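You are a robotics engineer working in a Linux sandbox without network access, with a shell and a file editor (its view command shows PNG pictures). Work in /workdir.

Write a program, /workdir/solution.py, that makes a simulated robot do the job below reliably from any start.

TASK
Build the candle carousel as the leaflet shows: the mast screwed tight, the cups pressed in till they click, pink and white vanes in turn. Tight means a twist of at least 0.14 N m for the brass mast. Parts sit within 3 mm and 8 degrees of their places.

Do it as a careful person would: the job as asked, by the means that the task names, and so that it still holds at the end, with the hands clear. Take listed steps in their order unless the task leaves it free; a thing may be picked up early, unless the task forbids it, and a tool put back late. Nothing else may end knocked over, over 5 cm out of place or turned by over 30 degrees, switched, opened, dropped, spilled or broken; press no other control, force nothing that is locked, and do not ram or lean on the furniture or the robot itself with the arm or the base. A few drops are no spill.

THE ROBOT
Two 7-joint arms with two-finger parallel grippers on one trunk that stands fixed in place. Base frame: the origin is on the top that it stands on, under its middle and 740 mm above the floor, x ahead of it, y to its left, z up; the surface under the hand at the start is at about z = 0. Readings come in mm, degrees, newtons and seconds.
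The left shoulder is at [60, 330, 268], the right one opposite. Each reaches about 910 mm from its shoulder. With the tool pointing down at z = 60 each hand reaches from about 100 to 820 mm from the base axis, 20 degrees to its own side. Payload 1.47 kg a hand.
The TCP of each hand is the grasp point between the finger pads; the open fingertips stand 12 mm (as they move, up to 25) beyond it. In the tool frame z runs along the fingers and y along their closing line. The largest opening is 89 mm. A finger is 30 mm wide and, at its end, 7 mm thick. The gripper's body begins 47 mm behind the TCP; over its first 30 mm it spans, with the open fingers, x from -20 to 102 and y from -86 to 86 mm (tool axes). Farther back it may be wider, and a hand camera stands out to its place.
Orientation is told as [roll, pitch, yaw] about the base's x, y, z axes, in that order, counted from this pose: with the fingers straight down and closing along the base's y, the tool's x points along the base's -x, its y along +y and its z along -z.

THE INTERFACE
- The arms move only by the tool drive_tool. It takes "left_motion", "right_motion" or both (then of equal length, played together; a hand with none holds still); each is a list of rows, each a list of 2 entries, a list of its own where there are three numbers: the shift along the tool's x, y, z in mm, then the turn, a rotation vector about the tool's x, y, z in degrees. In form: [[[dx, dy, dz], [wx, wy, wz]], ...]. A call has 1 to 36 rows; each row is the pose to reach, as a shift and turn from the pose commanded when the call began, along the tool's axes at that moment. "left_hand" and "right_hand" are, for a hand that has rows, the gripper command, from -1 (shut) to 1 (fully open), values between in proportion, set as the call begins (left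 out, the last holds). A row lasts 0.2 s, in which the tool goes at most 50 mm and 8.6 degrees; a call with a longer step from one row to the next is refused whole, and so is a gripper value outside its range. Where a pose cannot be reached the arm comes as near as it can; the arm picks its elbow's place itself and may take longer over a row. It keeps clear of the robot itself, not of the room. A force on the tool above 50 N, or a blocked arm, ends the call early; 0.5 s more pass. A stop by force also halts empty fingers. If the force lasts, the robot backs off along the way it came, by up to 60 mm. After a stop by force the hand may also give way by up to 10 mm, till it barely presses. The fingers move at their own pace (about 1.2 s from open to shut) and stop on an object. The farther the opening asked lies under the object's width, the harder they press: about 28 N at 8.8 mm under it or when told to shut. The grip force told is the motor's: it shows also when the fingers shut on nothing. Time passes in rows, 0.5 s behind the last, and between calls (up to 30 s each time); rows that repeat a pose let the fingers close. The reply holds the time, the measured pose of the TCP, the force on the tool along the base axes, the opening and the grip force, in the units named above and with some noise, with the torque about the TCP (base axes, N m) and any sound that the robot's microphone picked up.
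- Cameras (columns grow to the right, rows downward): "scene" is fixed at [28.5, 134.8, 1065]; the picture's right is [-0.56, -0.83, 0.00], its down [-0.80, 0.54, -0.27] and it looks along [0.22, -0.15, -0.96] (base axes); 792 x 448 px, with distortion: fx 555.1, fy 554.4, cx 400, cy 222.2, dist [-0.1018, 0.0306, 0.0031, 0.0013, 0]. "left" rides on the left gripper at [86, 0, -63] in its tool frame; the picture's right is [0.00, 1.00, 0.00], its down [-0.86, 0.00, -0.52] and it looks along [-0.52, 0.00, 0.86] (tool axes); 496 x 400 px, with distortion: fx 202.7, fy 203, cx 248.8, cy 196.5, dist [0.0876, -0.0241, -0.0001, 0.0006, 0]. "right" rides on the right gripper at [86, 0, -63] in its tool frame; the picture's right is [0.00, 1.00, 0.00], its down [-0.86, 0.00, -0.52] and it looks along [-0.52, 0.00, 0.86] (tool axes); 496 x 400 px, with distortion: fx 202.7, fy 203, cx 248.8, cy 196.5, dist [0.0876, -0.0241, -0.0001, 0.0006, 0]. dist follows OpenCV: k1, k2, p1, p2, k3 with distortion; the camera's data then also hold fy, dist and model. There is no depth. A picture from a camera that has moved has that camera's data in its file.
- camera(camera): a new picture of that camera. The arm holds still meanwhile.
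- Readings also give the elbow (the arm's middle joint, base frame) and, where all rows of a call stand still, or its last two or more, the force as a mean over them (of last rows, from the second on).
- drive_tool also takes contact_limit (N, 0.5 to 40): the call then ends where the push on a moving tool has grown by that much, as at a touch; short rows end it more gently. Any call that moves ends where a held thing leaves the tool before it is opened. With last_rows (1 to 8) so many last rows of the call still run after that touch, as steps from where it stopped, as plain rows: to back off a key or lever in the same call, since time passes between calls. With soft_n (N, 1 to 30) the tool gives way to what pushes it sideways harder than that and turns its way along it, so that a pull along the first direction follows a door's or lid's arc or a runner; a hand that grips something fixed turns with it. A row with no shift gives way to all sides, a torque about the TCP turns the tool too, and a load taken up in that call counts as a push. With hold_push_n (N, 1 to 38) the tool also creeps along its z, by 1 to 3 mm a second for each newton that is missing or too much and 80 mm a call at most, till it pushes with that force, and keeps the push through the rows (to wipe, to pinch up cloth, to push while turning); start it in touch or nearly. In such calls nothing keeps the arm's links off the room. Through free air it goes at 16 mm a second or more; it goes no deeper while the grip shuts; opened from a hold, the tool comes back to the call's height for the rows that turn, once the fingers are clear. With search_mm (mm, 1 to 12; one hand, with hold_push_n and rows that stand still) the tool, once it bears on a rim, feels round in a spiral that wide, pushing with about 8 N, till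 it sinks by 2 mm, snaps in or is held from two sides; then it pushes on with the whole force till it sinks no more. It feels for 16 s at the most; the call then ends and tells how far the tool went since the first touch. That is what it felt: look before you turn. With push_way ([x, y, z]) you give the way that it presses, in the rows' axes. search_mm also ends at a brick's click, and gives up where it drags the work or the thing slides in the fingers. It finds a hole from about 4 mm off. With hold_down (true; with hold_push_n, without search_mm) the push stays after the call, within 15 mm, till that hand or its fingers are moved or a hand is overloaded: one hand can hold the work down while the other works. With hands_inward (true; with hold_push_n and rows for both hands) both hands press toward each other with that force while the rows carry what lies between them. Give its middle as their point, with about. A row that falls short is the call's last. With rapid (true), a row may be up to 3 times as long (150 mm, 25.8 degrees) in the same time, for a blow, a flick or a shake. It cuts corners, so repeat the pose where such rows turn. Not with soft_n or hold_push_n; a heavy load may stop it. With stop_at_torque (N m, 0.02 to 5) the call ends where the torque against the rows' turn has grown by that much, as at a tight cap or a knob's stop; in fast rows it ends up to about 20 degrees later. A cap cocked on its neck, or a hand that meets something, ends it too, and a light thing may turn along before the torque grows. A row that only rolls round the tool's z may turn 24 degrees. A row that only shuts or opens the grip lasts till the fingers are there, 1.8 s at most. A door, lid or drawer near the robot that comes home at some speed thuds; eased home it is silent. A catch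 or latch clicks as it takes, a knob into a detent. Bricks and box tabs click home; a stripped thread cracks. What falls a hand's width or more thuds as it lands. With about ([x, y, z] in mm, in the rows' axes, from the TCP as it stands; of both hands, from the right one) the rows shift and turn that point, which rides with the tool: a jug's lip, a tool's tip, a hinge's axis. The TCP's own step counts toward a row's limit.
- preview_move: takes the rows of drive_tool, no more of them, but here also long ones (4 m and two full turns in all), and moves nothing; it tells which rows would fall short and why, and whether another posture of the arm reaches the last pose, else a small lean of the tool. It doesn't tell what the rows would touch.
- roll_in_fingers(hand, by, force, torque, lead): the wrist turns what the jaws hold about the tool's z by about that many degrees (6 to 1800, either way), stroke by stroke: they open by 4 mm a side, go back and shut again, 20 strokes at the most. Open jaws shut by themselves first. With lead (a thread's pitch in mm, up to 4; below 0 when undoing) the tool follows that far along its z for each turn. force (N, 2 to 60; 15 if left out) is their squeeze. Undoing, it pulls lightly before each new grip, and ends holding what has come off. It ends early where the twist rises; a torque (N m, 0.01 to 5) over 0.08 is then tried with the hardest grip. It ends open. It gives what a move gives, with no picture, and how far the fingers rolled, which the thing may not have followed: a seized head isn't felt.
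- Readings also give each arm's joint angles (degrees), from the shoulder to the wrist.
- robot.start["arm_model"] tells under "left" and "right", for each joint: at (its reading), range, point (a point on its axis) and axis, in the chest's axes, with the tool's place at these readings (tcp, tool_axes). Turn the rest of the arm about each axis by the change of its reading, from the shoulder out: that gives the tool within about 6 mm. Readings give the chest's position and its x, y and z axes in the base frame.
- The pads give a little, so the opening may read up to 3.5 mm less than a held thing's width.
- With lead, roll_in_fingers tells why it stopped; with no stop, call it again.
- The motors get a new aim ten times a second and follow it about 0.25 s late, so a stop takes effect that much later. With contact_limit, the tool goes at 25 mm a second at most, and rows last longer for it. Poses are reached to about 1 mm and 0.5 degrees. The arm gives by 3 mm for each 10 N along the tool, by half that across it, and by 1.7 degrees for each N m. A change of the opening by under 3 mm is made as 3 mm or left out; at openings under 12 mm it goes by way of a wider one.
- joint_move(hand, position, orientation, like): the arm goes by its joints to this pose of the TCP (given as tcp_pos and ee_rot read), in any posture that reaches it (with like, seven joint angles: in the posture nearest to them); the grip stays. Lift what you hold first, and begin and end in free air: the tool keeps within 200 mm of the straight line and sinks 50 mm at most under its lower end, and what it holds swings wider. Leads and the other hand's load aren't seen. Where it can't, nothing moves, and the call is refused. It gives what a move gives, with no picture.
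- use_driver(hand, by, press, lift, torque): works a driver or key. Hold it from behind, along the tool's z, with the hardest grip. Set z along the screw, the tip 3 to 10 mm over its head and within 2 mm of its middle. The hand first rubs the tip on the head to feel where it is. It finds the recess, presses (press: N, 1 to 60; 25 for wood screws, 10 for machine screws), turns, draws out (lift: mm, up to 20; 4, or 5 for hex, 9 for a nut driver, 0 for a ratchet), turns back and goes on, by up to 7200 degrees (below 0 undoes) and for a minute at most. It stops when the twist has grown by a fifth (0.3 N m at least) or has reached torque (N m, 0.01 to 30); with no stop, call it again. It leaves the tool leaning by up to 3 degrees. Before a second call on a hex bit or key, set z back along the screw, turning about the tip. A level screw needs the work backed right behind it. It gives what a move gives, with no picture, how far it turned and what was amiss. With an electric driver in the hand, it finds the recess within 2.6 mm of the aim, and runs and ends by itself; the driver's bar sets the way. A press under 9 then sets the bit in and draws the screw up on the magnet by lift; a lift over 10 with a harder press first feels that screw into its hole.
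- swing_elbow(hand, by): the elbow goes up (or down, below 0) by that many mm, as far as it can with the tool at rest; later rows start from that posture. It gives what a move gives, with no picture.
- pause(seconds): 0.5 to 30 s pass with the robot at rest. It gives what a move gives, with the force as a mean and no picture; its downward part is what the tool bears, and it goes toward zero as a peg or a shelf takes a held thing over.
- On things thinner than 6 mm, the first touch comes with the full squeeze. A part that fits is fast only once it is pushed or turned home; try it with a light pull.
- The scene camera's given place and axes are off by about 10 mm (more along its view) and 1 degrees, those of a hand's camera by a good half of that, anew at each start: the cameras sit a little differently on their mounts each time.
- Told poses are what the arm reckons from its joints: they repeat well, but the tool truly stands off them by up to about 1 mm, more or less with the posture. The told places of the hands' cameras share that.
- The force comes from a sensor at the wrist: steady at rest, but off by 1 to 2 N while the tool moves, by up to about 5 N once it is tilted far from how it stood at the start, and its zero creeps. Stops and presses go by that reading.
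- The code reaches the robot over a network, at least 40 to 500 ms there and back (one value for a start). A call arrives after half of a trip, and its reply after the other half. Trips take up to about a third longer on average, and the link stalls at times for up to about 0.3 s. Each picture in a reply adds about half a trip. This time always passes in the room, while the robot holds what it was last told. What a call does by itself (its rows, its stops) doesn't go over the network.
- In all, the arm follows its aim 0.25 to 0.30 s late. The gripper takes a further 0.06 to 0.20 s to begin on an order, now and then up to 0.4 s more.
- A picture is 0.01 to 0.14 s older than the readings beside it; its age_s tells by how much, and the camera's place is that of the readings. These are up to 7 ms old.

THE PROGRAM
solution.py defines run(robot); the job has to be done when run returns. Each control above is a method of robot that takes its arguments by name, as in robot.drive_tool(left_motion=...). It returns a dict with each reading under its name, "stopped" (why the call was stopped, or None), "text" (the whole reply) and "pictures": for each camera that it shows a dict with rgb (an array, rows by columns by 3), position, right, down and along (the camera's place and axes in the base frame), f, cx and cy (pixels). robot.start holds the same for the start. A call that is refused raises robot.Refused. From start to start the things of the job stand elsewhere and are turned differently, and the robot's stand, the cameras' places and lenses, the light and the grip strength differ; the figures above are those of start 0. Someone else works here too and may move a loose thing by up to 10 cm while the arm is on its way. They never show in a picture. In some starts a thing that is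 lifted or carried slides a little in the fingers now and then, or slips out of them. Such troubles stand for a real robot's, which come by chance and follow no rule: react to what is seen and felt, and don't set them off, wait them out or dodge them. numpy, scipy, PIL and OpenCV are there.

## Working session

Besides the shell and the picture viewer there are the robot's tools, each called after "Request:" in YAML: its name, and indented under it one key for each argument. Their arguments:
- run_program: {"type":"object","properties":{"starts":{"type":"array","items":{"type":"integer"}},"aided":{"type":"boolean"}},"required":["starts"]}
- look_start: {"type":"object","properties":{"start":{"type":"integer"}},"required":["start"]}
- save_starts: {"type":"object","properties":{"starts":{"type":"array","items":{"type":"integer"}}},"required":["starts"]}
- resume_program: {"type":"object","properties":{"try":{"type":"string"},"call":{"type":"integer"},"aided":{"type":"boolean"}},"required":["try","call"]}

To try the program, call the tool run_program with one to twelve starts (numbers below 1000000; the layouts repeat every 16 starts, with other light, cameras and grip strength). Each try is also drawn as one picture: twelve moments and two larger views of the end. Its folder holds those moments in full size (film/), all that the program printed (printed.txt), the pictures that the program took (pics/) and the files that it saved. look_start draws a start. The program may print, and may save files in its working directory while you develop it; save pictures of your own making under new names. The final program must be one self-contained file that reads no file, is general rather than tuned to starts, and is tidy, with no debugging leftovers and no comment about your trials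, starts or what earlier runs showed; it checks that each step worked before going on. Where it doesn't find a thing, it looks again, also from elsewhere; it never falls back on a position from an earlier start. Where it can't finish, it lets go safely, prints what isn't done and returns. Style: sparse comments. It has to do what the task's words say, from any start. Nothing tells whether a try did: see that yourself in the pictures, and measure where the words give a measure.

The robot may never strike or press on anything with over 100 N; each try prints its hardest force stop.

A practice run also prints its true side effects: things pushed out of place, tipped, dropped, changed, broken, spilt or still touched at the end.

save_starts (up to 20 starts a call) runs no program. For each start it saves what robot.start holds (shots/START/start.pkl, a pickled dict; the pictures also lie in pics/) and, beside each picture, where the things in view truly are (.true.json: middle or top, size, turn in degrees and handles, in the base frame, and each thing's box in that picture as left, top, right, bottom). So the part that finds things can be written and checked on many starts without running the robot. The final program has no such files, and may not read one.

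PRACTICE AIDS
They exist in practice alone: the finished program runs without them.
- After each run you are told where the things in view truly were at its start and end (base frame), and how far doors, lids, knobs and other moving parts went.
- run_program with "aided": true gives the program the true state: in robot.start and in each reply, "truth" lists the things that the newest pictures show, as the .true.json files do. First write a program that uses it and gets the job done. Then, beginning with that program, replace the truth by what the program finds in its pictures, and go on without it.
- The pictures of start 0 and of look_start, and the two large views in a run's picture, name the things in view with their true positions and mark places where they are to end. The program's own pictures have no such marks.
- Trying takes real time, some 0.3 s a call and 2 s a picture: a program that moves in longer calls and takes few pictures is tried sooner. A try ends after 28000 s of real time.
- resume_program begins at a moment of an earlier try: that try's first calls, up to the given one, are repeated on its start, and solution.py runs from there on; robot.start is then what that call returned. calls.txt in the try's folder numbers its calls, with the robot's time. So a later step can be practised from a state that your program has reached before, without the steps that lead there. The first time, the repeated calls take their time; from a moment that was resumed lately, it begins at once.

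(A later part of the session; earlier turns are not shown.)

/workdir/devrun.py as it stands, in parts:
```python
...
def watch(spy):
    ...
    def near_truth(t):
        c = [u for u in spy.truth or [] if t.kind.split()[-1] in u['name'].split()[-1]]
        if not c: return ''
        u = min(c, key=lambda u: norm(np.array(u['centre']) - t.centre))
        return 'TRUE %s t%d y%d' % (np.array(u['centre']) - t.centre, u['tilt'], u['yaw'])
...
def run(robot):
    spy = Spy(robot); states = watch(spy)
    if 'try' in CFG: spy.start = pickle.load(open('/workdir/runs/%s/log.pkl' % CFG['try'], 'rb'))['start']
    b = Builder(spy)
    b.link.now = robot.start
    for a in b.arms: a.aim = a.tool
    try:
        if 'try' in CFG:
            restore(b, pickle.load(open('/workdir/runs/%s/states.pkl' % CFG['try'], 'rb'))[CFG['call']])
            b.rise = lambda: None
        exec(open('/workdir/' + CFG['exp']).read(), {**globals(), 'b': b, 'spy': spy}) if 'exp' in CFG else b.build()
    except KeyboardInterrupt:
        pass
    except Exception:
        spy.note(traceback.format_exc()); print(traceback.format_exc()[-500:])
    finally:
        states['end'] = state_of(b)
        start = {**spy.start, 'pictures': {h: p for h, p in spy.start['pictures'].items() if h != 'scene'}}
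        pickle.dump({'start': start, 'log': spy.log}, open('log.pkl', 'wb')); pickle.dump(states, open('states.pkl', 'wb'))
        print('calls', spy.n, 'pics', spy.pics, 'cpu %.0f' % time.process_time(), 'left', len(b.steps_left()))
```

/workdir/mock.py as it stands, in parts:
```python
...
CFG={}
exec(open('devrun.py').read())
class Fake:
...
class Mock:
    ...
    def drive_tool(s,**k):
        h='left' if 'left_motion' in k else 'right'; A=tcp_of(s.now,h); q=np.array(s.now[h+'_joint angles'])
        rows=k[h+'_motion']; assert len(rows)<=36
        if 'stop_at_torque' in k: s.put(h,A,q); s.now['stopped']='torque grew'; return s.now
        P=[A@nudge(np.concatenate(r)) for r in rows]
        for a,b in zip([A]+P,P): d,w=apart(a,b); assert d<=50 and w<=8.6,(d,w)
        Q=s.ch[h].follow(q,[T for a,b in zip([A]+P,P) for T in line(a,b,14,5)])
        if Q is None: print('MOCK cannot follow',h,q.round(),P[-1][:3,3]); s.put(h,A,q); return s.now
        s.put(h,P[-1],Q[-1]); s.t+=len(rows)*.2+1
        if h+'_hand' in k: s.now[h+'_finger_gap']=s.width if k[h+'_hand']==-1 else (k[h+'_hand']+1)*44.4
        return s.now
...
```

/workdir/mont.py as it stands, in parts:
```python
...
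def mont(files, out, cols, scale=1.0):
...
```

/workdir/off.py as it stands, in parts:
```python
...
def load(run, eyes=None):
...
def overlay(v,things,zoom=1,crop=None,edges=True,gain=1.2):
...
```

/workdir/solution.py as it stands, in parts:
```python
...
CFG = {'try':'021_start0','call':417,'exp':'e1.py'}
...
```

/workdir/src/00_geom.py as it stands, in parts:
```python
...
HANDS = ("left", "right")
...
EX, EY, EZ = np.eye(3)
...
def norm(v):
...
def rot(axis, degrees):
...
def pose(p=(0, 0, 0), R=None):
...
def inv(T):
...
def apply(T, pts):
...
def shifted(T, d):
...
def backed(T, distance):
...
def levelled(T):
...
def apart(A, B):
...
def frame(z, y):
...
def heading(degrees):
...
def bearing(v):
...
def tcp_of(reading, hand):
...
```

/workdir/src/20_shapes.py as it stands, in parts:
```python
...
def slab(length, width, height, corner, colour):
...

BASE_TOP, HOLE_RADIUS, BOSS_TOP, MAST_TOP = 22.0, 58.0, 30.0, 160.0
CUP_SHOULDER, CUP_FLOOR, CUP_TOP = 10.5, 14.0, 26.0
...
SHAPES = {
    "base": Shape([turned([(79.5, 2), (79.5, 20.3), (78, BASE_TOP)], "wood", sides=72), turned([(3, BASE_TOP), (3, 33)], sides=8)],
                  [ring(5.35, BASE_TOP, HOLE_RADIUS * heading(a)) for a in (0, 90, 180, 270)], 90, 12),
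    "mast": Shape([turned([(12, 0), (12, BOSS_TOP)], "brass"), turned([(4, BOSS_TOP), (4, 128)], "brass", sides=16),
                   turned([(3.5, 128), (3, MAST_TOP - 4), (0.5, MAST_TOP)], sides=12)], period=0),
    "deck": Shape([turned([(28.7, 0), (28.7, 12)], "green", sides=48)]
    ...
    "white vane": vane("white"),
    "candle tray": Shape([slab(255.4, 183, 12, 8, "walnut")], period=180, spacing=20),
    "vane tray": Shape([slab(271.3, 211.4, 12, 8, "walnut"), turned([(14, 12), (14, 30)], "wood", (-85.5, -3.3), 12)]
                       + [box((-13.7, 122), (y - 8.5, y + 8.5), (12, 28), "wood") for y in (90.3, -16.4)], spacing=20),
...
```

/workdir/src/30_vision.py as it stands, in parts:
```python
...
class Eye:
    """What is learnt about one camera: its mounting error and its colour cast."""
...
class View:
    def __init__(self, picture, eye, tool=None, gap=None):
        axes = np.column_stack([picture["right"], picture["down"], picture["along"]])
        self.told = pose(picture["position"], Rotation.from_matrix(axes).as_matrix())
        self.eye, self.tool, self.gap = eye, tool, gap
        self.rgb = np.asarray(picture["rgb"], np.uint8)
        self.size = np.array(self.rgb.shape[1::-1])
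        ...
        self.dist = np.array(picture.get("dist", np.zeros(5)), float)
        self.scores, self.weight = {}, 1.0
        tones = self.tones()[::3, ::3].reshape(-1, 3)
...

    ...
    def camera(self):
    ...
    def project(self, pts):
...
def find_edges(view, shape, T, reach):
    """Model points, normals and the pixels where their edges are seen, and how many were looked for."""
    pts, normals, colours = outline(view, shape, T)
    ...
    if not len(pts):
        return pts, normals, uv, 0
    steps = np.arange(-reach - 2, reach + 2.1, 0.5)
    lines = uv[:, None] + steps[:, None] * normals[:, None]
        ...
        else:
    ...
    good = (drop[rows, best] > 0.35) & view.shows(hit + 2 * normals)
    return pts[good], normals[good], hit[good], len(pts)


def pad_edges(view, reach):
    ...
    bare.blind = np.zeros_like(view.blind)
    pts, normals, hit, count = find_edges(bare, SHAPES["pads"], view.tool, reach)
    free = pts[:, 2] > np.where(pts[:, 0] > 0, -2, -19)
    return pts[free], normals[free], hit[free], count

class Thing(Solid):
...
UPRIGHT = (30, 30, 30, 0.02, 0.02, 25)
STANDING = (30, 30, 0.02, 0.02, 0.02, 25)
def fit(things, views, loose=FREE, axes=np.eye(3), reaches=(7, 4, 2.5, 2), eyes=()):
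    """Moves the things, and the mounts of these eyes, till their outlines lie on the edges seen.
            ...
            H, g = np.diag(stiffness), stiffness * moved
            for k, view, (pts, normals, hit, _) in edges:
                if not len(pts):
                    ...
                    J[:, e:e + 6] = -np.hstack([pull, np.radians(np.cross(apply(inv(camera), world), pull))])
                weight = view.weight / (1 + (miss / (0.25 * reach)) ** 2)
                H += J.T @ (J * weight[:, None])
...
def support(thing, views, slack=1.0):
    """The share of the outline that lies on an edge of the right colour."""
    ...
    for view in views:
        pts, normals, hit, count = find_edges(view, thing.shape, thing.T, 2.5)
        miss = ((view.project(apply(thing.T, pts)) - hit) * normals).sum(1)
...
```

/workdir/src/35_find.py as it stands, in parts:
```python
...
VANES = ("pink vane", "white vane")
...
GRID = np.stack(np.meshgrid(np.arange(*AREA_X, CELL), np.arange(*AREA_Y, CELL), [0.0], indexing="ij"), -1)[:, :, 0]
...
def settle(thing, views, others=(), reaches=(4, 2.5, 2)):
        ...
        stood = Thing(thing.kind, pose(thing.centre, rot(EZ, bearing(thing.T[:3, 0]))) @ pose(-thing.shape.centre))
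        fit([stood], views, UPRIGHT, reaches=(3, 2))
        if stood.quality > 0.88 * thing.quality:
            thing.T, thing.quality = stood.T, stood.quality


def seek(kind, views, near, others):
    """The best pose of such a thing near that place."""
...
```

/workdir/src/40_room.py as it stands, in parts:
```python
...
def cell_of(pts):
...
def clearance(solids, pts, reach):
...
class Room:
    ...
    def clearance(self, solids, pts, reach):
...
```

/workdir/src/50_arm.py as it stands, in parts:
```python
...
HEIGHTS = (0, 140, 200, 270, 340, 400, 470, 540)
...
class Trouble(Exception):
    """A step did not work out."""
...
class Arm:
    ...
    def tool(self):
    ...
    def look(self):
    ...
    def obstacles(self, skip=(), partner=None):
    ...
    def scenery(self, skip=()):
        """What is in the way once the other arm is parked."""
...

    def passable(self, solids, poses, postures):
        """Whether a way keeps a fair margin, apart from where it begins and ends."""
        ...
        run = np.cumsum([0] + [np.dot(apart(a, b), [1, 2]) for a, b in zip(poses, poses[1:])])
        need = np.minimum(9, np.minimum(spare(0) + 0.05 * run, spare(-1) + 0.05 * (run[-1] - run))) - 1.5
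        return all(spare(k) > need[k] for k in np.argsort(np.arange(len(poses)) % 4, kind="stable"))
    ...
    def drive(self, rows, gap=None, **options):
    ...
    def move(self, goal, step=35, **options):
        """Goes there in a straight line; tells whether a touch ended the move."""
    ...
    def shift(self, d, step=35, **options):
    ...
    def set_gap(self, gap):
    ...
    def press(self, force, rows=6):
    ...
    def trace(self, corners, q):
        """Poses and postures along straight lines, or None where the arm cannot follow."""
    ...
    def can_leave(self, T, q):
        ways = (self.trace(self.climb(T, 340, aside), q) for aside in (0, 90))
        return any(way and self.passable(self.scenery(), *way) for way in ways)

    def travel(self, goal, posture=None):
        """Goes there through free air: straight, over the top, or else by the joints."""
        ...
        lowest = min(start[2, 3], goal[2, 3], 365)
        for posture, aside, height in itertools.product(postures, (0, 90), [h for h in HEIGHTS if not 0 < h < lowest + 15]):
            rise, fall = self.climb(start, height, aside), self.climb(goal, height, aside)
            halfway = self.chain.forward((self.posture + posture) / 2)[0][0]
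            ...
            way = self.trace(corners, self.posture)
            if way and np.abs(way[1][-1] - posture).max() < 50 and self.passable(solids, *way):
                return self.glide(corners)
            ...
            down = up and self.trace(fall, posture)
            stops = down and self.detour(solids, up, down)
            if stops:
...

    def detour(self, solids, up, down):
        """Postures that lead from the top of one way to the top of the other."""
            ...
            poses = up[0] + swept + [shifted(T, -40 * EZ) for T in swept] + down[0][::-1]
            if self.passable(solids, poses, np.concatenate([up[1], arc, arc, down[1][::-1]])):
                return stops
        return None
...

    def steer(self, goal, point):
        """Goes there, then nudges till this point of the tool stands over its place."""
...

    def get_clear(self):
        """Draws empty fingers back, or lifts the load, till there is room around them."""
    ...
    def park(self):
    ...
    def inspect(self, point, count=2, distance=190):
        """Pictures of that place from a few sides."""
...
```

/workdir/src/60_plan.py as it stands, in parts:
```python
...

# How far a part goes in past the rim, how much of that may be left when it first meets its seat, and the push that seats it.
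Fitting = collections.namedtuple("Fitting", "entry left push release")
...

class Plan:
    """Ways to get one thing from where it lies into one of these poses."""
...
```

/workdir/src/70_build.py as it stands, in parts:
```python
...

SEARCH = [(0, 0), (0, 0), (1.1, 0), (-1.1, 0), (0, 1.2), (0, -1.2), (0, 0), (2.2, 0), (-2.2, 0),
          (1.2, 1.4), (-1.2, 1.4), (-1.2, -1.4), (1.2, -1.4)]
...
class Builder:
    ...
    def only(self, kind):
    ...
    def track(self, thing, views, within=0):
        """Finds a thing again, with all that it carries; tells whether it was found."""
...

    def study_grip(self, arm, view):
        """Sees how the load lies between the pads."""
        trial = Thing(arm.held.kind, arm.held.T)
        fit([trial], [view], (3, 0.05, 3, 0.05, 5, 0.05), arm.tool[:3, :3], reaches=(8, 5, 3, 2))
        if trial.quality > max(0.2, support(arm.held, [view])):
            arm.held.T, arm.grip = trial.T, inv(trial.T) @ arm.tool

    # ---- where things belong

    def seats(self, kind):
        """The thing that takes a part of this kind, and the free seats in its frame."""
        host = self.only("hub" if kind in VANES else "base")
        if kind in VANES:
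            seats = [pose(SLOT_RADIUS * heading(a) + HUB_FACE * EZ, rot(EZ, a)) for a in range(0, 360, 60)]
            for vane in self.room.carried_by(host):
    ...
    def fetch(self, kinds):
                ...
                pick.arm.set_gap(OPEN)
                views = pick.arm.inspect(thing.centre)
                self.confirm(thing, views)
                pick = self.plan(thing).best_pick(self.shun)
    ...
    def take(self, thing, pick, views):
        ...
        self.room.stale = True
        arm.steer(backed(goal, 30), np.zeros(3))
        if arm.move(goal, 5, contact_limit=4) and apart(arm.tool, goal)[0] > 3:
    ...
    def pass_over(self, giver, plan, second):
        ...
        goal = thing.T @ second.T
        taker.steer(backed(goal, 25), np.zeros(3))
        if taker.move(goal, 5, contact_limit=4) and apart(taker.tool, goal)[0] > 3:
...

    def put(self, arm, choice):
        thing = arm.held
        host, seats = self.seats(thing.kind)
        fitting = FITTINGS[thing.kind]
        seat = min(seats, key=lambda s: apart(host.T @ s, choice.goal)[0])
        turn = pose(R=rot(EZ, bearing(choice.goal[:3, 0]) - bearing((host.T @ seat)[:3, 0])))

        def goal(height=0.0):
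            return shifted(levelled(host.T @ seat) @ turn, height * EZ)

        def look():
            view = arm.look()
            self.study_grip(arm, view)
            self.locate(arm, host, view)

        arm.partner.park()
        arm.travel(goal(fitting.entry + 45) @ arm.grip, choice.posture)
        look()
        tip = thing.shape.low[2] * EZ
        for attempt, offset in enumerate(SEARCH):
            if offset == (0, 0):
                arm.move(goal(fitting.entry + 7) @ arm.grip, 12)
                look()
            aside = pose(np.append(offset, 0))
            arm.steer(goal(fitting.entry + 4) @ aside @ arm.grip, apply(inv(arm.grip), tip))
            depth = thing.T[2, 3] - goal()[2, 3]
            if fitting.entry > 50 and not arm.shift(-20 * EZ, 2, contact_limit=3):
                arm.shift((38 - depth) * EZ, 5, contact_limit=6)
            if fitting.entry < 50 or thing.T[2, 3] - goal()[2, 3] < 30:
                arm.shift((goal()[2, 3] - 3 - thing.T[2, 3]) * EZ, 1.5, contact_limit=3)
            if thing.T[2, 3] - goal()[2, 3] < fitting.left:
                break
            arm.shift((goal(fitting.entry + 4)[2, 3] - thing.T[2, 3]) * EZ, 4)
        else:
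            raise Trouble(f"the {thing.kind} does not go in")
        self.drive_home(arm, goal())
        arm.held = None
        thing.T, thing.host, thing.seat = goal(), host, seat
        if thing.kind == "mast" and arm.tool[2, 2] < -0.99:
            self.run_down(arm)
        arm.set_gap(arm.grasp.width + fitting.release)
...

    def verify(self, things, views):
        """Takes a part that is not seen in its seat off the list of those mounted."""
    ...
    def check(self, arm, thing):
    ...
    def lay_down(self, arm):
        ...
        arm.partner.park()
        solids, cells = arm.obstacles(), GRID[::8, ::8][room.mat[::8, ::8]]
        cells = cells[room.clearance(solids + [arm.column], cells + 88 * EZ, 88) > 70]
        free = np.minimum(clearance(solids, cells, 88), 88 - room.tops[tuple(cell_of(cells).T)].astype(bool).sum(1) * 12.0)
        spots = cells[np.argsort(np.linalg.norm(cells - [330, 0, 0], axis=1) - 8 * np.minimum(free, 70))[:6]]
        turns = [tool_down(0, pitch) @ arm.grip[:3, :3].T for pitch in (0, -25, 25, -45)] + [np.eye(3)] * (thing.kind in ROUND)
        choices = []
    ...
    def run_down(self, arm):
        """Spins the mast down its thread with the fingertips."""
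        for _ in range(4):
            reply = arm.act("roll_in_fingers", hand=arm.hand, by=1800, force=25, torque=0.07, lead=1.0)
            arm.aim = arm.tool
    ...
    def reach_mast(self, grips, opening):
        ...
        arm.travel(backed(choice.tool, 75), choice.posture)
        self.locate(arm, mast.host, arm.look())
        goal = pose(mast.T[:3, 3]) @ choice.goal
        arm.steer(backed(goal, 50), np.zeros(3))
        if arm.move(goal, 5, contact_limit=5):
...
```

```bash
cd /workdir && cat off.py | head -40; grep -E "^# (4[0-9]|5[0-9]|6[0-6]) cam" runs/021_start0/trace.txt | tr '\n' ';'
```

```text
import glob as _g
for _f in sorted(_g.glob('/workdir/src/*.py')): exec(compile(open(_f).read(),_f,'exec'))
import pickle,time,glob,sys,json
from mont import mont
np.set_printoptions(suppress=True,precision=2,linewidth=170)
def load(run, eyes=None):
    L=pickle.load(open(run+'/log.pkl','rb')); now=L['start']; eyes=eyes or {h:Eye() for h in HANDS}; out=[]
    for k,(n,kw,r) in enumerate(L['log']):
        if 'left_tcp_pos' in r: now=r
        if n=='camera' and kw['camera']!='scene':
            h=kw['camera']; v=View(r['pictures'][h],eyes[h],tcp_of(now,h),now[h+'_finger_gap']); v.hand=h; v.now=now; v.call=k+1; v.truth=r.get('truth'); out.append(v)
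    return L['start'],eyes,out
def overlay(v,things,zoom=1,crop=None,edges=True,gain=1.2):
    im=(255*(v.rgb[...,::-1]/255.)**(1/gain)).astype(np.uint8)
    o=np.zeros(2)
    if crop is not None:
        c=v.project(crop[0]); r=crop[1]; o=np.clip(np.round(c-r),0,v.size-2*r).astype(int); im=im[o[1]:o[1]+2*r,o[0]:o[0]+2*r]
    im=cv2.resize(im,None,fx=zoom,fy=zoom,interpolation=cv2.INTER_CUBIC)
    for t in things:
        p,n,c=outline(v,t.shape,t.T)
        if len(p)==0: continue
        for u in v.project(apply(t.T,p)):
            u=(u-o+.5)*zoom-.5
            if abs(u).max()<5000: cv2.circle(im,(int(round(u[0])),int(round(u[1]))),0 if zoom<3 else 1,(255,0,0),-1)
    return im
def wire(v,pieces,T,im,col=(0,0,255)):
    for p in pieces:
        c,_=cv2.findContours(v.draw([p],T),cv2.RETR_LIST,cv2.CHAIN_APPROX_NONE); cv2.drawContours(im,c,-1,col,1)
    return im
PAL=dict(mat=(0,90,0),white=(255,255,255),pink=(255,100,255),red=(0,0,255),brass=(0,220,255),wood=(90,160,220),walnut=(30,50,110),green=(0,255,0))
def classes(v):
    im=np.zeros(v.rgb.shape,np.uint8)+60
    for k,c in PAL.items(): im[v.score(k)>127]=c
    im[v.blind>0]=(120,0,0); return im
# 40 cam r 13;# 42 cam r 14;# 46 cam l 15;# 48 cam l 16;# 51 cam l 17;# 60 cam l 18;# 64 cam l 19;# 66 cam l 20;
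```

```bash
cd /workdir && python - <<'E'
s=open('off.py').read()
a=s.index("def load("); b=s.index("def overlay")
s=s[:a]+'''def load(run, calls=None):
    """views by call number"""
    run=glob.glob('/workdir/runs/'+run+'*')[0]
    L=pickle.load(open(run+'/log.pkl','rb')); SS=pickle.load(open(run+'/states.pkl','rb')); now=L['start']; out={}
    eyes={h:Eye() for h in HANDS}
    for h,k in zip(HANDS,SS['end']['arms']): eyes[h].fix,eyes[h].cast=k[:2]
    files=iter([x for x in sorted(glob.glob(run+'/pics/*.png'),key=lambda x:int(x.split('/')[-1].split('_')[0])) if 'scene' not in x and '/000_' not in x])
    first=L.get('first',0)
    for k,(n,kw,r) in enumerate(L['log'],first+1):
        if 'left_tcp_pos' in r: now=r
        if n=='camera':
            h=kw['camera']; f=next(files)
            if calls is None or k in calls:
                v=View({**r['pictures'][h],'rgb':cv2.imread(f)[...,::-1]},eyes[h],tcp_of(now,h),now[h+'_finger_gap']); v.hand=h; v.now=now; v.call=k; v.truth=r.get('truth'); out[k]=v
    return SS,out
def things_of(S):
    T=[Thing(k[0],k[1]) for k in S['things']]
    for t, k in zip(T, S['things']): t.quality, t.host, t.seat = k[2], None if k[3] is None else T[k[3]], k[4]
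    return T
'''+s[b:]
open('off.py','w').write(s)
s=open('devrun.py').read()
s=s.replace("{'start': start, 'log': spy.log}","{'start': start, 'log': spy.log, 'first': CFG.get('call', 0)}")
open('devrun.py','w').write(s)
E
cat > t24.py <<'E'
exec(open('off.py').read())
SS,V=load('021',[46,48,51,64])
t=Thing('mast',pose([380,276.3,12]))
ims=[overlay(V[k],[t],3,(t.centre+[0,0,-15],80)) for k in (46,48,51)]
mont(ims,'v/a.png',3,1)
for k in (46,48,51):
    v=V[k]; p,n,hit,c=find_edges(v,t.shape,t.T,3); miss=((hit-v.project(apply(t.T,p)))*n).sum(1)
    print(k,[(z,round(miss[(abs(p[:,2]-z)<.5)].mean(),2),(abs(p[:,2]-z)<.5).sum()) for z in (0,30,128) if (abs(p[:,2]-z)<.5).any()], miss[(p[:,2]>31)&(p[:,2]<127)].mean(), miss[(p[:,2]>1)&(p[:,2]<29)].mean())
E
python t24.py
```

```text
46 [(0, np.float64(0.06), np.int64(13)), (30, np.float64(-1.36), np.int64(4)), (128, np.float64(0.03), np.int64(4))] -0.14123931954790844 -0.7807753132490427
48 [(0, np.float64(0.2), np.int64(13)), (30, np.float64(-0.92), np.int64(14)), (128, np.float64(-0.11), np.int64(4))] -0.13682452708154974 -0.7033894852337993
51 [(0, np.float64(-0.34), np.int64(14)), (30, np.float64(-0.9), np.int64(15)), (128, np.float64(0.3), np.int64(3))] -0.1338591324527974 -1.1628441838608414
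```

View /workdir/v/a.png

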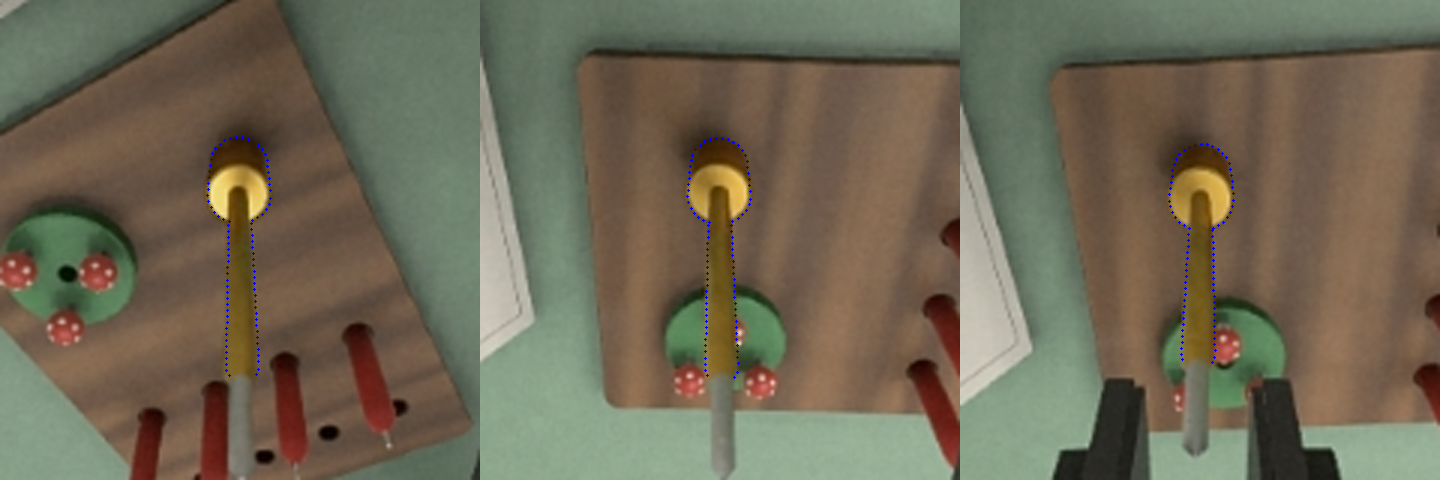

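```bash
cd /workdir && python - <<'E'
s=open('src/30_vision.py').read()
s=s.replace('''    """Model points, normals and the pixels where their edges are seen, and how many were looked for."""''','''    """Model points, normals, the pixels where their edges are seen and their weights, and how many were looked for."""''')
s=s.replace("        return pts, normals, uv, 0\n","        return pts, normals, uv, np.zeros(0), 0\n")
s=s.replace("    return pts[good], normals[good], hit[good], len(pts)","    return pts[good], normals[good], hit[good], np.where(colours[good] == \"mark\", 4.0, 1.0), len(pts)")
s=s.replace("""    pts, normals, hit, count = find_edges(bare, SHAPES["pads"], view.tool, reach)
    free = pts[:, 2] > np.where(pts[:, 0] > 0, -2, -19)
    return pts[free], normals[free], hit[free], count""","""    pts, normals, hit, trust, count = find_edges(bare, SHAPES["pads"], view.tool, reach)
    free = pts[:, 2] > np.where(pts[:, 0] > 0, -2, -19)
    return pts[free], normals[free], hit[free], trust[free], count""")
s=s.replace("for k, view, (pts, normals, hit, _) in edges:","for k, view, (pts, normals, hit, trust, _) in edges:")
s=s.replace("weight = view.weight / (1","weight = trust / (1")
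s=s.replace("self.scores, self.weight = {}, 1.0","self.scores = {}")
s=s.replace("pts, normals, hit, count = find_edges(view, thing.shape, thing.T, 2.5)","pts, normals, hit, _, count = find_edges(view, thing.shape, thing.T, 2.5)")
open('src/30_vision.py','w').write(s)

s=open('src/35_find.py').read()
s=s.replace("""        fit([stood], views, UPRIGHT, reaches=(3, 2))
        if stood.quality > 0.88 * thing.quality:
""","""        fit([stood], views, UPRIGHT, reaches=(3, 2))
        if stood.quality > 0.88 * thing.quality:
            if thing.kind == "mast" and abs(stood.T[2, 3] - TRAY_TOP) < 5:
                stood.T[2, 3] = TRAY_TOP
                fit([stood], views, STANDING, reaches=(3, 2))
""")
open('src/35_find.py','w').write(s)
s=open('src/20_shapes.py').read()
s=s.replace("BASE_TOP, HOLE_RADIUS, BOSS_TOP, MAST_TOP = 22.0, 58.0, 30.0, 160.0","TRAY_TOP, BASE_TOP, HOLE_RADIUS, BOSS_TOP, MAST_TOP = 12.0, 22.0, 58.0, 30.0, 160.0")
s=s.replace("slab(255.4, 183, 12, 8,","slab(255.4, 183, TRAY_TOP, 8,").replace("slab(271.3, 211.4, 12, 8,","slab(271.3, 211.4, TRAY_TOP, 8,")
open('src/20_shapes.py','w').write(s)

s=open('src/50_arm.py').read()
a=s.index("    def steer(self"); b=s.index("    def get_clear")
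s=s[:a]+'''    def steer(self, goal, point=np.zeros(3), within=0.7):
        """Goes there, then nudges till this point of the tool stands over its place."""
        self.move(goal, 12)
        for _ in range(3):
            error = (apply(goal, point) - apply(self.tool, point)) * [1, 1, 0]
            if norm(error) < within:
                break
            # A dying circle shakes the joints out of their friction.
            circle = [error + 1.8 * max(1 - k / 12, 0) * heading(90 * k) for k in range(14)]
            self.drive([[(d @ self.tool[:3, :3]).tolist(), [0, 0, 0]] for d in circle])
            self.aim = self.tool

'''+s[b:]
s=s.replace("def passable(self, solids, poses, postures):","def passable(self, solids, poses, postures, margin):")
s=s.replace("need = np.minimum(9, np.minimum","need = np.minimum(margin, np.minimum")
s=s.replace("self.passable(self.scenery(), *way)","self.passable(self.scenery(), *way, 9)")
s=s.replace("""        for posture, aside, height in itertools.product(postures, (0, 90), [h for h in HEIGHTS if not 0 < h < lowest + 15]):
""","""        heights = [h for h in HEIGHTS if not 0 < h < lowest + 15]
        for posture, margin, aside, height in itertools.product(postures, (9, 3), (0, 90), heights):
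""")
s=s.replace("< 50 and self.passable(solids, *way):","< 50 and self.passable(solids, *way, margin):")
s=s.replace("self.detour(solids, up, down)","self.detour(solids, up, down, margin)").replace("def detour(self, solids, up, down):","def detour(self, solids, up, down, margin):")
s=s.replace("arc, arc, down[1][::-1]])):\n                return stops","arc, arc, down[1][::-1]]), margin):\n                return stops")
open('src/50_arm.py','w').write(s)

s=open('src/60_plan.py').read()
a=s.index("# How far a part goes in"); b=s.index("class Plan:")
s=s[:a]+'''# How far a part goes in past the rim, how much of that may be left when it first meets its seat, its play, the push that
# slides it over a chamfer, the push that seats it, and how far the fingers open to leave it.
Fitting = collections.namedtuple("Fitting", "entry left play coax push release")
FITTINGS = {"mast": Fitting(11, 7.4, 1.0, 6, 0, 8), "deck": Fitting(130, 10, 2.0, 5, 3, 10), "cup": Fitting(10.6, 6.2, 0.9, 10, 26, 9),
            "candle": Fitting(12, 6, 1.3, 6, 6, 9), "hub": Fitting(24, 10, 2.0, 5, 3, 12),
            **dict.fromkeys(VANES, Fitting(14, 7, 0.8, 0, 2, 4.5))}


'''+s[b:]
open('src/60_plan.py','w').write(s)

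s=open('src/70_build.py').read()
a=s.index("SEARCH = "); b=s.index("HOLES = ")
s=s[:a]+"OFFSETS = np.stack(np.meshgrid(*[np.arange(-6, 6.1, 0.25)] * 2, [0.0], indexing=\"ij\"), -1)[:, :, 0]\n"+s[b:]
a=s.index("    def study_grip"); b=s.index("    # ---- where things belong")
s=s[:a]+'''    def study_grip(self, arm, view):
        """Sees how the load has slid between the pads; what one view leaves open is taken to be downward."""
        thing, closing = arm.held, arm.tool[:3, 1]
        way = np.cross(closing, thing.centre - view.camera[:3, 3]) * [1, 1, 6]
        axes = frame(way - closing * np.dot(way, closing), closing)
        best = max(0.2, support(thing, [view]) - 0.03)
        for loose in ((0.005, 0.005, 3, 0.005, 0.005, 0.005), (3, 0.005, 3, 0.005, 5, 0.005)):
            trial = Thing(thing.kind, thing.T)
            fit([trial], [view], loose, axes, reaches=(8, 5, 3, 2))
            if trial.quality > best:
                thing.T, best = trial.T, trial.quality + 0.12
        arm.grip = inv(thing.T) @ arm.tool

'''+s[b:]
s=s.replace("views = pick.arm.inspect(thing.centre)\n","views = pick.arm.inspect(thing.centre) or pick.arm.partner.inspect(thing.centre)\n")
s=s.replace("arm.steer(backed(goal, 30), np.zeros(3))","arm.steer(backed(goal, 30))").replace("taker.steer(backed(goal, 25), np.zeros(3))","taker.steer(backed(goal, 25))").replace("arm.steer(backed(goal, 50), np.zeros(3))","arm.steer(backed(goal, 50))")
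a=s.index("    def put(self"); b=s.index("    def verify(self")
s=s[:a]+'''    def put(self, arm, choice):
        thing, fitting = arm.held, FITTINGS[arm.held.kind]
        host, seats = self.seats(thing.kind)
        seat = min(seats, key=lambda s: apart(host.T @ s, choice.goal)[0])
        seat = seat @ pose(R=rot(EZ, bearing(choice.goal[:3, 0]) - bearing((host.T @ seat)[:3, 0])))
        arm.partner.park()
        arm.travel(shifted(choice.tool, (fitting.entry + 45) * EZ), choice.posture)
        self.insert(arm, host, seat)
        self.drive_home(arm, host.T @ seat)
        arm.held = None
        thing.T, thing.host, thing.seat = host.T @ seat, host, seat
        if thing.kind == "mast" and arm.tool[2, 2] < -0.99:
            self.run_down(arm)
        arm.set_gap(arm.grasp.width + fitting.release)
        arm.move(backed(arm.commanded, 20), 5)
        arm.move(backed(arm.commanded, 30), 15)
        self.check(arm, thing)

    def insert(self, arm, host, seat):
        """Tries the likeliest spot for the hole; each miss rules that spot out."""
        thing, fitting = arm.held, FITTINGS[arm.held.kind]
        tip, spread = thing.shape.low[2] * EZ, (OFFSETS ** 2).sum(2)
        odds, views = np.exp(-spread / 1.6) + 0.05 * np.exp(-spread / 10), []
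        for height in (25, 7) + (7,) * 11:
            views.append(arm.look())
            self.study_grip(arm, views[-1])
            self.locate(arm, host, views)
            goal = levelled(host.T @ seat)
            spot = OFFSETS.reshape(-1, 3)[ndimage.gaussian_filter(odds, 2.5 * fitting.play).argmax()]
            if height > 7:
                arm.move(goal @ pose((fitting.entry + height) * EZ) @ arm.grip, 12)
                continue
            arm.steer(goal @ pose(spot + (fitting.entry + 4) * EZ) @ arm.grip, apply(inv(arm.grip), tip), 0.35 * fitting.play)
            if self.sink(arm, goal[2, 3]):
                return
            miss = apply(inv(goal) @ thing.T, tip) - OFFSETS
            odds *= 1 - 0.92 * np.exp(-((miss[..., :2] / fitting.play) ** 4).sum(2))
            arm.shift((goal[2, 3] + fitting.entry + 16 - thing.T[2, 3]) * EZ, 4)
            views.clear()
        raise Trouble(f"the {thing.kind} does not go in")

    def sink(self, arm, level):
        """Lowers the load till it touches; tells whether it went in."""
        thing, fitting = arm.held, FITTINGS[arm.held.kind]
        for _ in range(4):
            left = thing.T[2, 3] - level
            if 35 < left < fitting.entry - 20:
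                arm.shift((20 - left) * EZ, 5, contact_limit=6)
            elif arm.shift(-min(left + 3, 32) * EZ, 1.5, contact_limit=3) or left < 29:
                left = thing.T[2, 3] - level
                if left < fitting.left or not fitting.coax:
                    break
                arm.press(fitting.coax, 4)
                if thing.T[2, 3] - level > left - 2.5:
                    break
        return thing.T[2, 3] - level < fitting.left

    def drive_home(self, arm, goal):
        thing = arm.held
        push = FITTINGS[thing.kind].push
        if push:
            heard = arm.press(push)["text"]
            if thing.kind == "cup" and "snap" not in heard:
                heard = arm.press(push + 8, 8)["text"]
                if "snap" not in heard and thing.T[2, 3] > goal[2, 3] + 1:
                    raise Trouble("the cup does not click")
        if push > 10:
            arm.shift(0.2 * push * EZ, 2)

    def locate(self, arm, host, views):
        """Finds the base or the hub in these views; else looks for it from higher up and breaks off."""
        before = host.T
        if self.track(host, views) and apart(before, host.T)[0] < 10:
            return
        arm.get_clear()
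        base = self.only("base")
        views = arm.inspect(base.centre, 3, 380)
        if views and self.track(base, views, 170) and host is not base:
            self.track(host, views)
        raise Trouble("the carousel is not where it was")

'''+s[b:]
s=s.replace("self.locate(arm, mast.host, arm.look())","self.locate(arm, mast.host, [arm.look()])")
s=s.replace("force=25, torque=0.07, lead=1.0","force=12, torque=0.035, lead=1.0")
s=s.replace("""        solids, cells = arm.obstacles(), GRID[::8, ::8][room.mat[::8, ::8]]
        cells = cells[room.clearance(solids + [arm.column], cells + 88 * EZ, 88) > 70]
        free = np.minimum(clearance(solids, cells, 88), 88 - room.tops[tuple(cell_of(cells).T)].astype(bool).sum(1) * 12.0)
        spots = cells[np.argsort(np.linalg.norm(cells - [330, 0, 0], axis=1) - 8 * np.minimum(free, 70))[:6]]
""","""        solids, cells = arm.obstacles(), GRID[::8, ::8][room.mat[::8, ::8]]
        free = np.minimum(clearance(solids, cells, 64), room.SPREADS[(room.tops[tuple(cell_of(cells).T)][:, 1:] == 0).sum(1)])
        posts = np.minimum(clearance(room.trunk + [a.column for a in self.arms], cells, 150), 150)
        spots = cells[np.argsort(np.linalg.norm(cells - [330, 0, 0], axis=1) - 8 * free - 4 * posts)[:6]]
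""")
open('src/70_build.py','w').write(s)

s=open('devrun.py').read()
s=s.replace("""        c = [u for u in spy.truth or [] if t.kind.split()[-1] in u['name'].split()[-1]]
""","""        c = [u for u in spy.truth or [] if t.kind.split()[-1] in u['name'].split()[-1] and norm(np.array(u['centre']) - t.centre) < 25]
""")
open('devrun.py','w').write(s)
s=open('mock.py').read()
s=s.replace("        P=[A@nudge","        if 'contact_limit' in k and k['contact_limit']==3 and rows[-1][0][2]>0 and 0: pass\n        P=[A@nudge")
open('mock.py','w').write(s)
E
grep -n "steps=" src/10_kin.py | head -2; timeout 100 python mock.py 020 | tail -3; ./mk.sh "dict()"
```

```text
37:    def refine(self, goals, q, steps=40, relax=1.0):
89:            nxt, ok = self.refine(T[None], [q], steps=8, relax=0.1)
```

Request:
run_program:
  starts: [0]
  aided: true

```text
start 0: the program ran to its end; ended at 1817 s after 790 calls; force stops 0; side effects: none; picture: runs/024_start0/film.png
truly, at the start (base frame, mm): carousel base middle [322.0, 78.0, 17.0], turned -104.0 degrees; toadstool deck middle [377.0, 364.0, 28.0], turned -92.0 degrees; red chime candle middle [276.0, 389.0, 39.0], turned -92.0 degrees; red chime candle middle [274.0, 349.0, 39.0], turned -92.0 degrees; red chime candle middle [273.0, 309.0, 39.0], turned -92.0 degrees; red chime candle middle [272.0, 269.0, 39.0], turned -92.0 degrees; rotor hub middle [229.0, -141.0, 46.0], turned -90.0 degrees; pink vane middle [429.0, -81.0, 31.0], turned -90.0 degrees; white vane middle [146.0, -131.0, 8.0], turned 101.0 degrees; pink vane middle [180.0, -35.0, 17.0], turned -72.0 degrees; white vane middle [263.0, -276.0, 15.0], turned -69.0 degrees; pink vane middle [317.0, -192.0, 24.0], turned 138.0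 degrees; white vane middle [485.0, -201.0, 8.0], turned -138.0 degrees; brass mast middle [380.0, 276.0, 92.0], turned -92.0 degrees; brass candle cup middle [100.0, 198.0, 13.0], turned -85.0 degrees; brass candle cup middle [142.0, 436.0, 13.0], turned 97.0 degrees
truly, at the end (base frame, mm): carousel base middle [321.0, 78.0, 17.0], turned -123.0 degrees; toadstool deck middle [321.0, 78.0, 68.0], turned -167.0 degrees; red chime candle middle [275.0, 389.0, 39.0], turned -92.0 degrees; red chime candle middle [274.0, 349.0, 39.0], turned -92.0 degrees; red chime candle middle [152.0, 121.0, 37.0], turned -135.0 degrees; red chime candle middle [408.0, 155.0, 37.0], turned -121.0 degrees; rotor hub middle [229.0, -141.0, 46.0], turned -90.0 degrees; pink vane middle [429.0, -81.0, 31.0], turned -90.0 degrees; white vane middle [146.0, -131.0, 8.0], turned 101.0 degrees; pink vane middle [180.0, -35.0, 17.0], turned -72.0 degrees; white vane middle [263.0, -276.0, 15.0], turned -69.0 degrees; pink vane middle [317.0, -192.0, 24.0], turned 138.0 degrees; white vane middle [485.0, -201.0, 8.0], turned -138.0 degrees; brass mast middle [321.0, 78.0, 102.0], turned -39.0 degrees; brass candle cup middle [264.0, 66.0, 26.0], turned -166.0 degrees; brass candle cup middle [378.0, 90.0, 26.0], turned 99.0 degrees
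Setback: the cup left the fingers.
Setback: the fingers did not close on the cup.
Setback: the fingers met something beside the cup.
Setback: the right arm fell short.
Setback: the right arm fell short.
Setback: the right arm fell short.
Setback: the cup left the fingers.
Setback: joint_move was refused: it found no way there; nothing moved.
Setback: the right arm fell short.
Setback: the carousel is not where it was.
Setback: the carousel is not where it was.
Setback: the candle has to be taken afresh.
Setback: the carousel is not where it was.
Setback: the carousel is not where it was.
Setback: the left arm finds no free way.
Setback: no candle is found where it can be taken.
Not done: mount a candle, mount a candle, mount a candle, mount a candle, mount a hub, mount a pink vane, mount a white vane, mount a pink vane, mount a white vane, mount a pink vane, mount a white vane.
calls 787 pics 214 cpu 305 left 11
```

```bash
cd /workdir && cat > tr.sh <<'E'
#!/bin/bash
# ./tr.sh RUN s|a|e from to [width] : s = summary, e = events only, a = all calls (between call numbers)
f=$(ls -d runs/$1*| head -1)/trace.txt
awk -v a=${3:-0} -v b=${4:-99999} '/^# /{n=$2} n>=a&&n<=b{ if ($0 ~ /^# /) print; else print n": "$0}' $f | 
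case $2 in
 s) grep -v "^#" | grep -v "best_pick\|>> recover\|found";;
 e) grep "TROUBLE\|>> take\|>> pass\|>> lay\|>> survey\|False\|Trace\|Error\|found" | sed -E 's/@\[[^]]*\]//; s/ q\[.*//; s/grasp\(//; s/ z\[.*\]\)//';;
 a) grep -v " cam \|best_pick" | sed -E 's/ drive / /; s/\((left|right) hand\)//; s/TOUCH.*/TOUCH/';;
esac | sed -E 's/  +/ /g; s/\[ /[/g; s/ \]/]/g' | cut -c1-${5:-150}
E
./tr.sh 024 e | cut -c1-120
```

```text
2: >> survey
50: found base:0.88 vane:0.73 cand:0.86 hub:0.90 mast:0.79 cup:0.71 cup:0.70 cup:0.69 cup:0.65 cand:0.74 cand:0.72 cand:
56: >> take mast t0 y8 q0.78 choice(0.6 left w8 tilt0
104: >> take deck t0 y28 q0.72 choice(3.3 left w57.4 tilt41
135: >> take cup t0 y-24 q0.71 choice(9.3 left w19.4 tilt25
142: !! TROUBLE in take the cup left the fingers
142: >> survey
179: found base:0.87 mast:0.79 deck:0.63 vane:0.69 cand:0.80 hub:0.87 cup:0.70 cup:0.69 cup:0.69 cup:0.68 cand:0.76 cand
185: >> take cup t0 y-6 q0.79 choice(4.3 left w19.4 tilt0
191: !! TROUBLE in take the fingers did not close on the cup
193: >> survey
227: found base:0.89 mast:0.79 deck:0.63 vane:0.63 cand:0.84 hub:0.89 cup:0.71 cup:0.70 cup:0.70 cup:0.62 cand:0.74 cand
233: >> take cup t0 y-6 q0.71 choice(10.7 left w19.4 tilt48
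238: !! TROUBLE in take the fingers met something beside the cup
240: >> survey
276: found base:0.87 mast:0.79 deck:0.63 vane:0.71 cand:0.88 hub:0.88 cup:0.72 cup:0.68 cup:0.67 cup:0.66 cand:0.73 cand
282: >> take cup t0 y-41 q0.75 choice(12.4 left w19.4 tilt25
# 321 joint_move REFUSED it found no way there; nothing moved
# 321 joint_move REFUSED it found no way there; nothing moved
333: >> take cup t0 y-32 q0.81 choice(6.5 right w19.4 tilt0
344: !! TROUBLE in put the right arm fell short
345: !! TROUBLE in put the right arm fell short
346: !! TROUBLE in put the right arm fell short
346: >> lay_down right
350: >> survey
393: found base:0.87 mast:0.79 deck:0.63 cup:0.81 vane:0.70 cand:0.78 hub:0.89 cup:0.72 cup:0.68 cup:0.67 cand:0.73 cand
402: >> take cup t0 y35 q0.80 choice(3.5 right w19.4 tilt0
438: >> take cup t0 y2 q0.72 choice(9.7 left w19.4 tilt25
470: >> take cup t0 y-3 q0.85 choice(3.8 right w19.4 tilt0
478: !! TROUBLE in take the cup left the fingers
478: >> survey
# 479 joint_move REFUSED it found no way there; nothing moved
479: !! TROUBLE in survey joint_move was refused: it found no way there; nothing moved
479: >> survey
514: found base:0.83 mast:0.79 deck:0.63 cup:0.81 cup:0.80 cup:0.75 vane:0.63 cand:0.83 hub:0.88 cup:0.59 cand:0.74 cand
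520: >> take cup t0 y-28 q0.84 choice(3.8 right w19.4 tilt0
544: !! TROUBLE in put the right arm fell short
546: >> survey
580: found base:0.85 mast:0.79 deck:0.63 cup:0.81 cup:0.80 cup:0.75 cup:0.85 vane:0.72 cand:0.88 hub:0.87 cand:0.75 cand
585: >> take candle t0 y-36 q0.59 choice(2.2 left w13 tilt0
642: track base t0 y99 q0.41 False TRUE [3.4 2.5 5.2] t0 y-123
650: !! TROUBLE in put the carousel is not where it was
652: track base t0 y103 q0.65 False TRUE [0.7 0.2 9.1] t0 y-123
659: !! TROUBLE in put the carousel is not where it was
659: >> lay_down left
665: !! TROUBLE in step the candle has to be taken afresh
665: >> survey
702: found base:0.69 mast:0.79 deck:0.63 cup:0.81 cup:0.80 cup:0.75 cup:0.85 vane:0.69 cand:0.80 hub:0.89 cand:0.72 cand
709: >> take candle t3 y-17 q0.64 choice(1.3 left w13 tilt3
723: track base t5 y-147 q0.69 False TRUE [0.2 0. 16.3] t0 y-123
731: !! TROUBLE in put the carousel is not where it was
733: track base t74 y-139 q0.64 False TRUE [0. -0.1 17.] t0 y-123
740: !! TROUBLE in put the carousel is not where it was
740: !! TROUBLE in put the left arm finds no free way
740: >> lay_down left
744: >> survey
785: found base:0.71 mast:0.79 deck:0.63 cup:0.81 cup:0.80 cup:0.75 cup:0.85 vane:0.62 cand:0.84 hub:0.88 cand:0.74 cand
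785: !! TROUBLE in step no candle is found where it can be taken
```

```bash
cd /workdir && ./tr.sh 024 a 72 80 200; ./tr.sh 024 a 135 142; ./tr.sh 024 a 187 191;  ./tr.sh 024 a 341 346; ./tr.sh 024 a 539 544;  ./tr.sh 024 s 592 642 | head -12
```

```text
72: grip [0. 0. -0.7] [-0. -0. -0.] chg 0.5/0.0 q0.65 TRUE [0.3 -0.2 1.2] t0 y-28
72: track base@[322.8 77.6 17.5] t0 y31 q0.93 True TRUE [-0.8 0.4 -0.5] t0 y-104
# 73 L 3 t162 [323.2 78.2 160.6] [0 0 136] F [-0.6 0.4 -1.6] g 7.6
# 74 L 14 t165 [322.1 77.1 160.] [0 0 136] F [-0.5 0.3 -1.6] g 7.6
# 75 L 14 t169 [323.2 77.4 160.5] [0 0 136] F [-0.3 0.2 -1.5] g 7.6
# 76 L 14 t173 [322.9 77.2 160.1] [0 0 136] F [-0.6 0.2 -1.5] g 7.6
# 77 L 13 contact=3 t175 [322.1 77.9 148.7] [0 0 136] F [-0.8 0.9 -2.5] g 7.6 stopped in row 10 : TOUCH
77: >> run_down left
# 78 L roll_ 0 by=1800 force=12 torque=0.04 lead=1.0 t240 [321.4 78.3 145.1] [0 0 -24] F [-0.7 0. -0.3] g 14.0 fingers rolled: 881.0 strokes: 7
# 79 L roll_ 0 by=1800 force=12 torque=0.04 lead=1.0 t300 [320.8 78. 142.4] [0 0 79] F [-0.7 0.2 0.2] g 14.0 fingers rolled: 538.0 strokes: 7 stopped: the twist at the wrist rose to the torque asked f
# 80 L 6 t302 [320.7 77.8 162.7] [0 0 79] F [-1.4 0.2 0.2] g 14.0
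135: track cup@[141.3 436.1 12.9] t0 y-24 q0.71 True TRUE [0.7 -0.1 0.1] t0 y97
135: >> take cup@[141.3 436.1 12.9] t0 y-24 q0.71 choice(9.3 left grasp(w19.4 z[-0.1 -0.4 -0.9] y[1. -0.3 -0.]) tilt25 q[-52 -22 0 173 0 54 -1]) 
# 136 L 2 left_ha=-0.32 t425 [164.2 480.3 97.5] [0 -22 -120] F [-0.9 0.1 -0.5] g 30.8
# 137 L 3 t427 [159. 459. 97.3] [0 -25 -129] F [-1. 0. -0.4] g 30.8
138: track cup@[141.2 436.2 12.8] t0 y-18 q0.73 True TRUE [0.8 -0.2 0.2] t0 y97
# 139 L 4 t429 [149.4 449.6 70.5] [0 -25 -123] F [-0.7 0.2 -0.3] g 30.8
# 140 L 8 contact=4 t431 [143. 438.8 42.9] [0 -25 -123] F [-0.8 0.2 -0.5] g 30.8
# 141 L 3 left_ha=-1.0 t433 [143.1 438.8 42.9] [0 -25 -123] F [-0.7 0. -0.4] g 18.8
# 142 L 7 t435 [143.4 439.2 68.1] [0 -25 -123] F [-1.2 0.1 -0.8] g 0.0 stopped in row 7 : the held thing left the tool; 
142: !! TROUBLE in take the cup left the fingers
142: >> recover
142: ==== step at call 142 mount a cup cpu 41
142: >> survey
# 187 L 4 t528 [141.1 91.9 99.3] [0 0 39] F [-0.9 0.1 -0.9] g 30.5
188: track cup@[141.3 91.8 12.7] t0 y-8 q0.81 True 
# 189 L 4 t530 [141.2 91.7 69.] [0 0 37] F [-1.2 -0.1 -0.5] g 30.5
# 190 L 8 contact=4 t532 [141.1 91.8 38.8] [0 0 37] F [-0.8 0. -0.6] g 30.5
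# 191 L 3 left_ha=-1.0 t534 [141.1 91.7 38.9] [0 0 37] F [-1.2 0. -0.6] g 0.0
191: !! TROUBLE in take the fingers did not close on the cup
191: >> recover
# 341 R 6 t865 [152.4 153.7 64.4] [0 0 -101] F [0. 0.1 0.4] g 19.3
# 342 R 5 t867 [152.4 153.9 109.7] [0 0 -101] F [0. 0.2 0.3] g 19.3
343: grip [-0.2 0. 0.3] [0. -0.2 0.] chg 0.4/0.0 q0.69 
343: >> put right choice(2.3 right tilt0 q[52 13 0 134 0 33 -34])
# 344 R 5 t869 [152.2 153.7 145.5] [0 0 -101] F [-0.2 0.5 0.7] g 19.3 right hand out of reach, approached as far as the arm can: r
344: !! TROUBLE in put the right arm fell short
344: >> recover
344: ==== step at call 344 mount a cup cpu 126
344: >> put right choice(2.3 right tilt0 q[52 13 0 134 0 33 -34])
# 345 R 3 t870 [152.3 153.6 145.2] [0 0 -101] F [-0.1 0.4 0.5] g 19.3 right hand out of reach, approached as far as the arm can: r
345: !! TROUBLE in put the right arm fell short
345: >> recover
345: ==== step at call 345 mount a cup cpu 126
345: >> put right choice(2.3 right tilt0 q[52 13 0 134 0 33 -34])
# 346 R 3 t872 [152.3 153.7 145.2] [0 0 -101] F [-0.2 0.4 0.6] g 19.3 right hand out of reach, approached as far as the arm can: r
346: !! TROUBLE in put the right arm fell short
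346: >> recover
346: >> lay_down right
# 539 R 14 t1289 [309.1 133.1 64.8] [0 0 -48] F [-0.6 0.4 0.2] g 18.5
# 540 R 13 contact=3 t1291 [309.4 134.3 55.8] [0 0 -48] F [0.3 1.2 0.4] g 18.5 stopped in row 8 : TOUCH
# 541 R 6 hold_pu=26 t1293 [309.4 135.1 50.1] [0 0 -48] F [-6.4 -8.8 26.] g 18.5 heard: snap
# 542 R 4 t1295 [309.6 134.9 50.2] [0 0 -48] F [-4.1 -4.7 16.6] g 18.5
# 543 R 2 right_h=-0.36 t1297 [309.1 134.6 50.3] [0 0 -48] F [-0.7 0.3 0.8] g 28.8
# 544 R 6 t1299 [309.5 133.4 62.2] [0 0 -48] F [-0.7 0.4 0.7] g 28.8
544: !! TROUBLE in put the right arm fell short
544: >> recover
596: grip [0.2 0. 0.5] [-0. -0. 0.] chg 0.4/0.0 q0.55 TRUE [-0.6 -0.1 -4.] t1 y-92
596: >> put left choice(0.0 left tilt0 q[47 3 0 139 0 39 130])
602: grip [0.3 0. 1.1] [0. -0. -0.] chg 0.6/0.0 q0.50 TRUE [0.3 0.7 -4.7] t1 y-132
602: track base@[320.1 78.6 17.5] t0 y23 q0.90 True TRUE [0.9 -0.6 -0.5] t0 y-123
604: grip [0.3 0. 1.1] [0. -0. -0.] chg 0.0/0.0 q0.54 TRUE [-0.1 -0. -5.] t1 y-132
604: track base@[320. 78.6 17.5] t0 y27 q0.91 True TRUE [1. -0.6 -0.5] t0 y-123
609: grip [0.2 0. 0.6] [-0. -0. -0.] chg 0.5/0.0 q0.52 TRUE [-0.3 -0.1 -4.3] t1 y-128
609: track base@[320.2 78.6 17.4] t0 y24 q0.88 True TRUE [0.8 -0.6 -0.4] t0 y-123
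617: grip [0.3 0. 0.8] [-0. -0. -0.] chg 0.2/0.0 q0.51 TRUE [0.2 0.5 -4.2] t1 y-130
617: track base@[320. 78.8 17.3] t0 y19 q0.80 True TRUE [1. -0.8 -0.3] t0 y-123
622: grip [0.3 0. 1.1] [0. -0. -0.] chg 0.3/0.0 q0.53 TRUE [-0.1 0.7 -4.3] t1 y-136
622: track base@[319.3 79.2 16.8] t0 y12 q0.60 True TRUE [1.7 -1.2 0.2] t0 y-123
```

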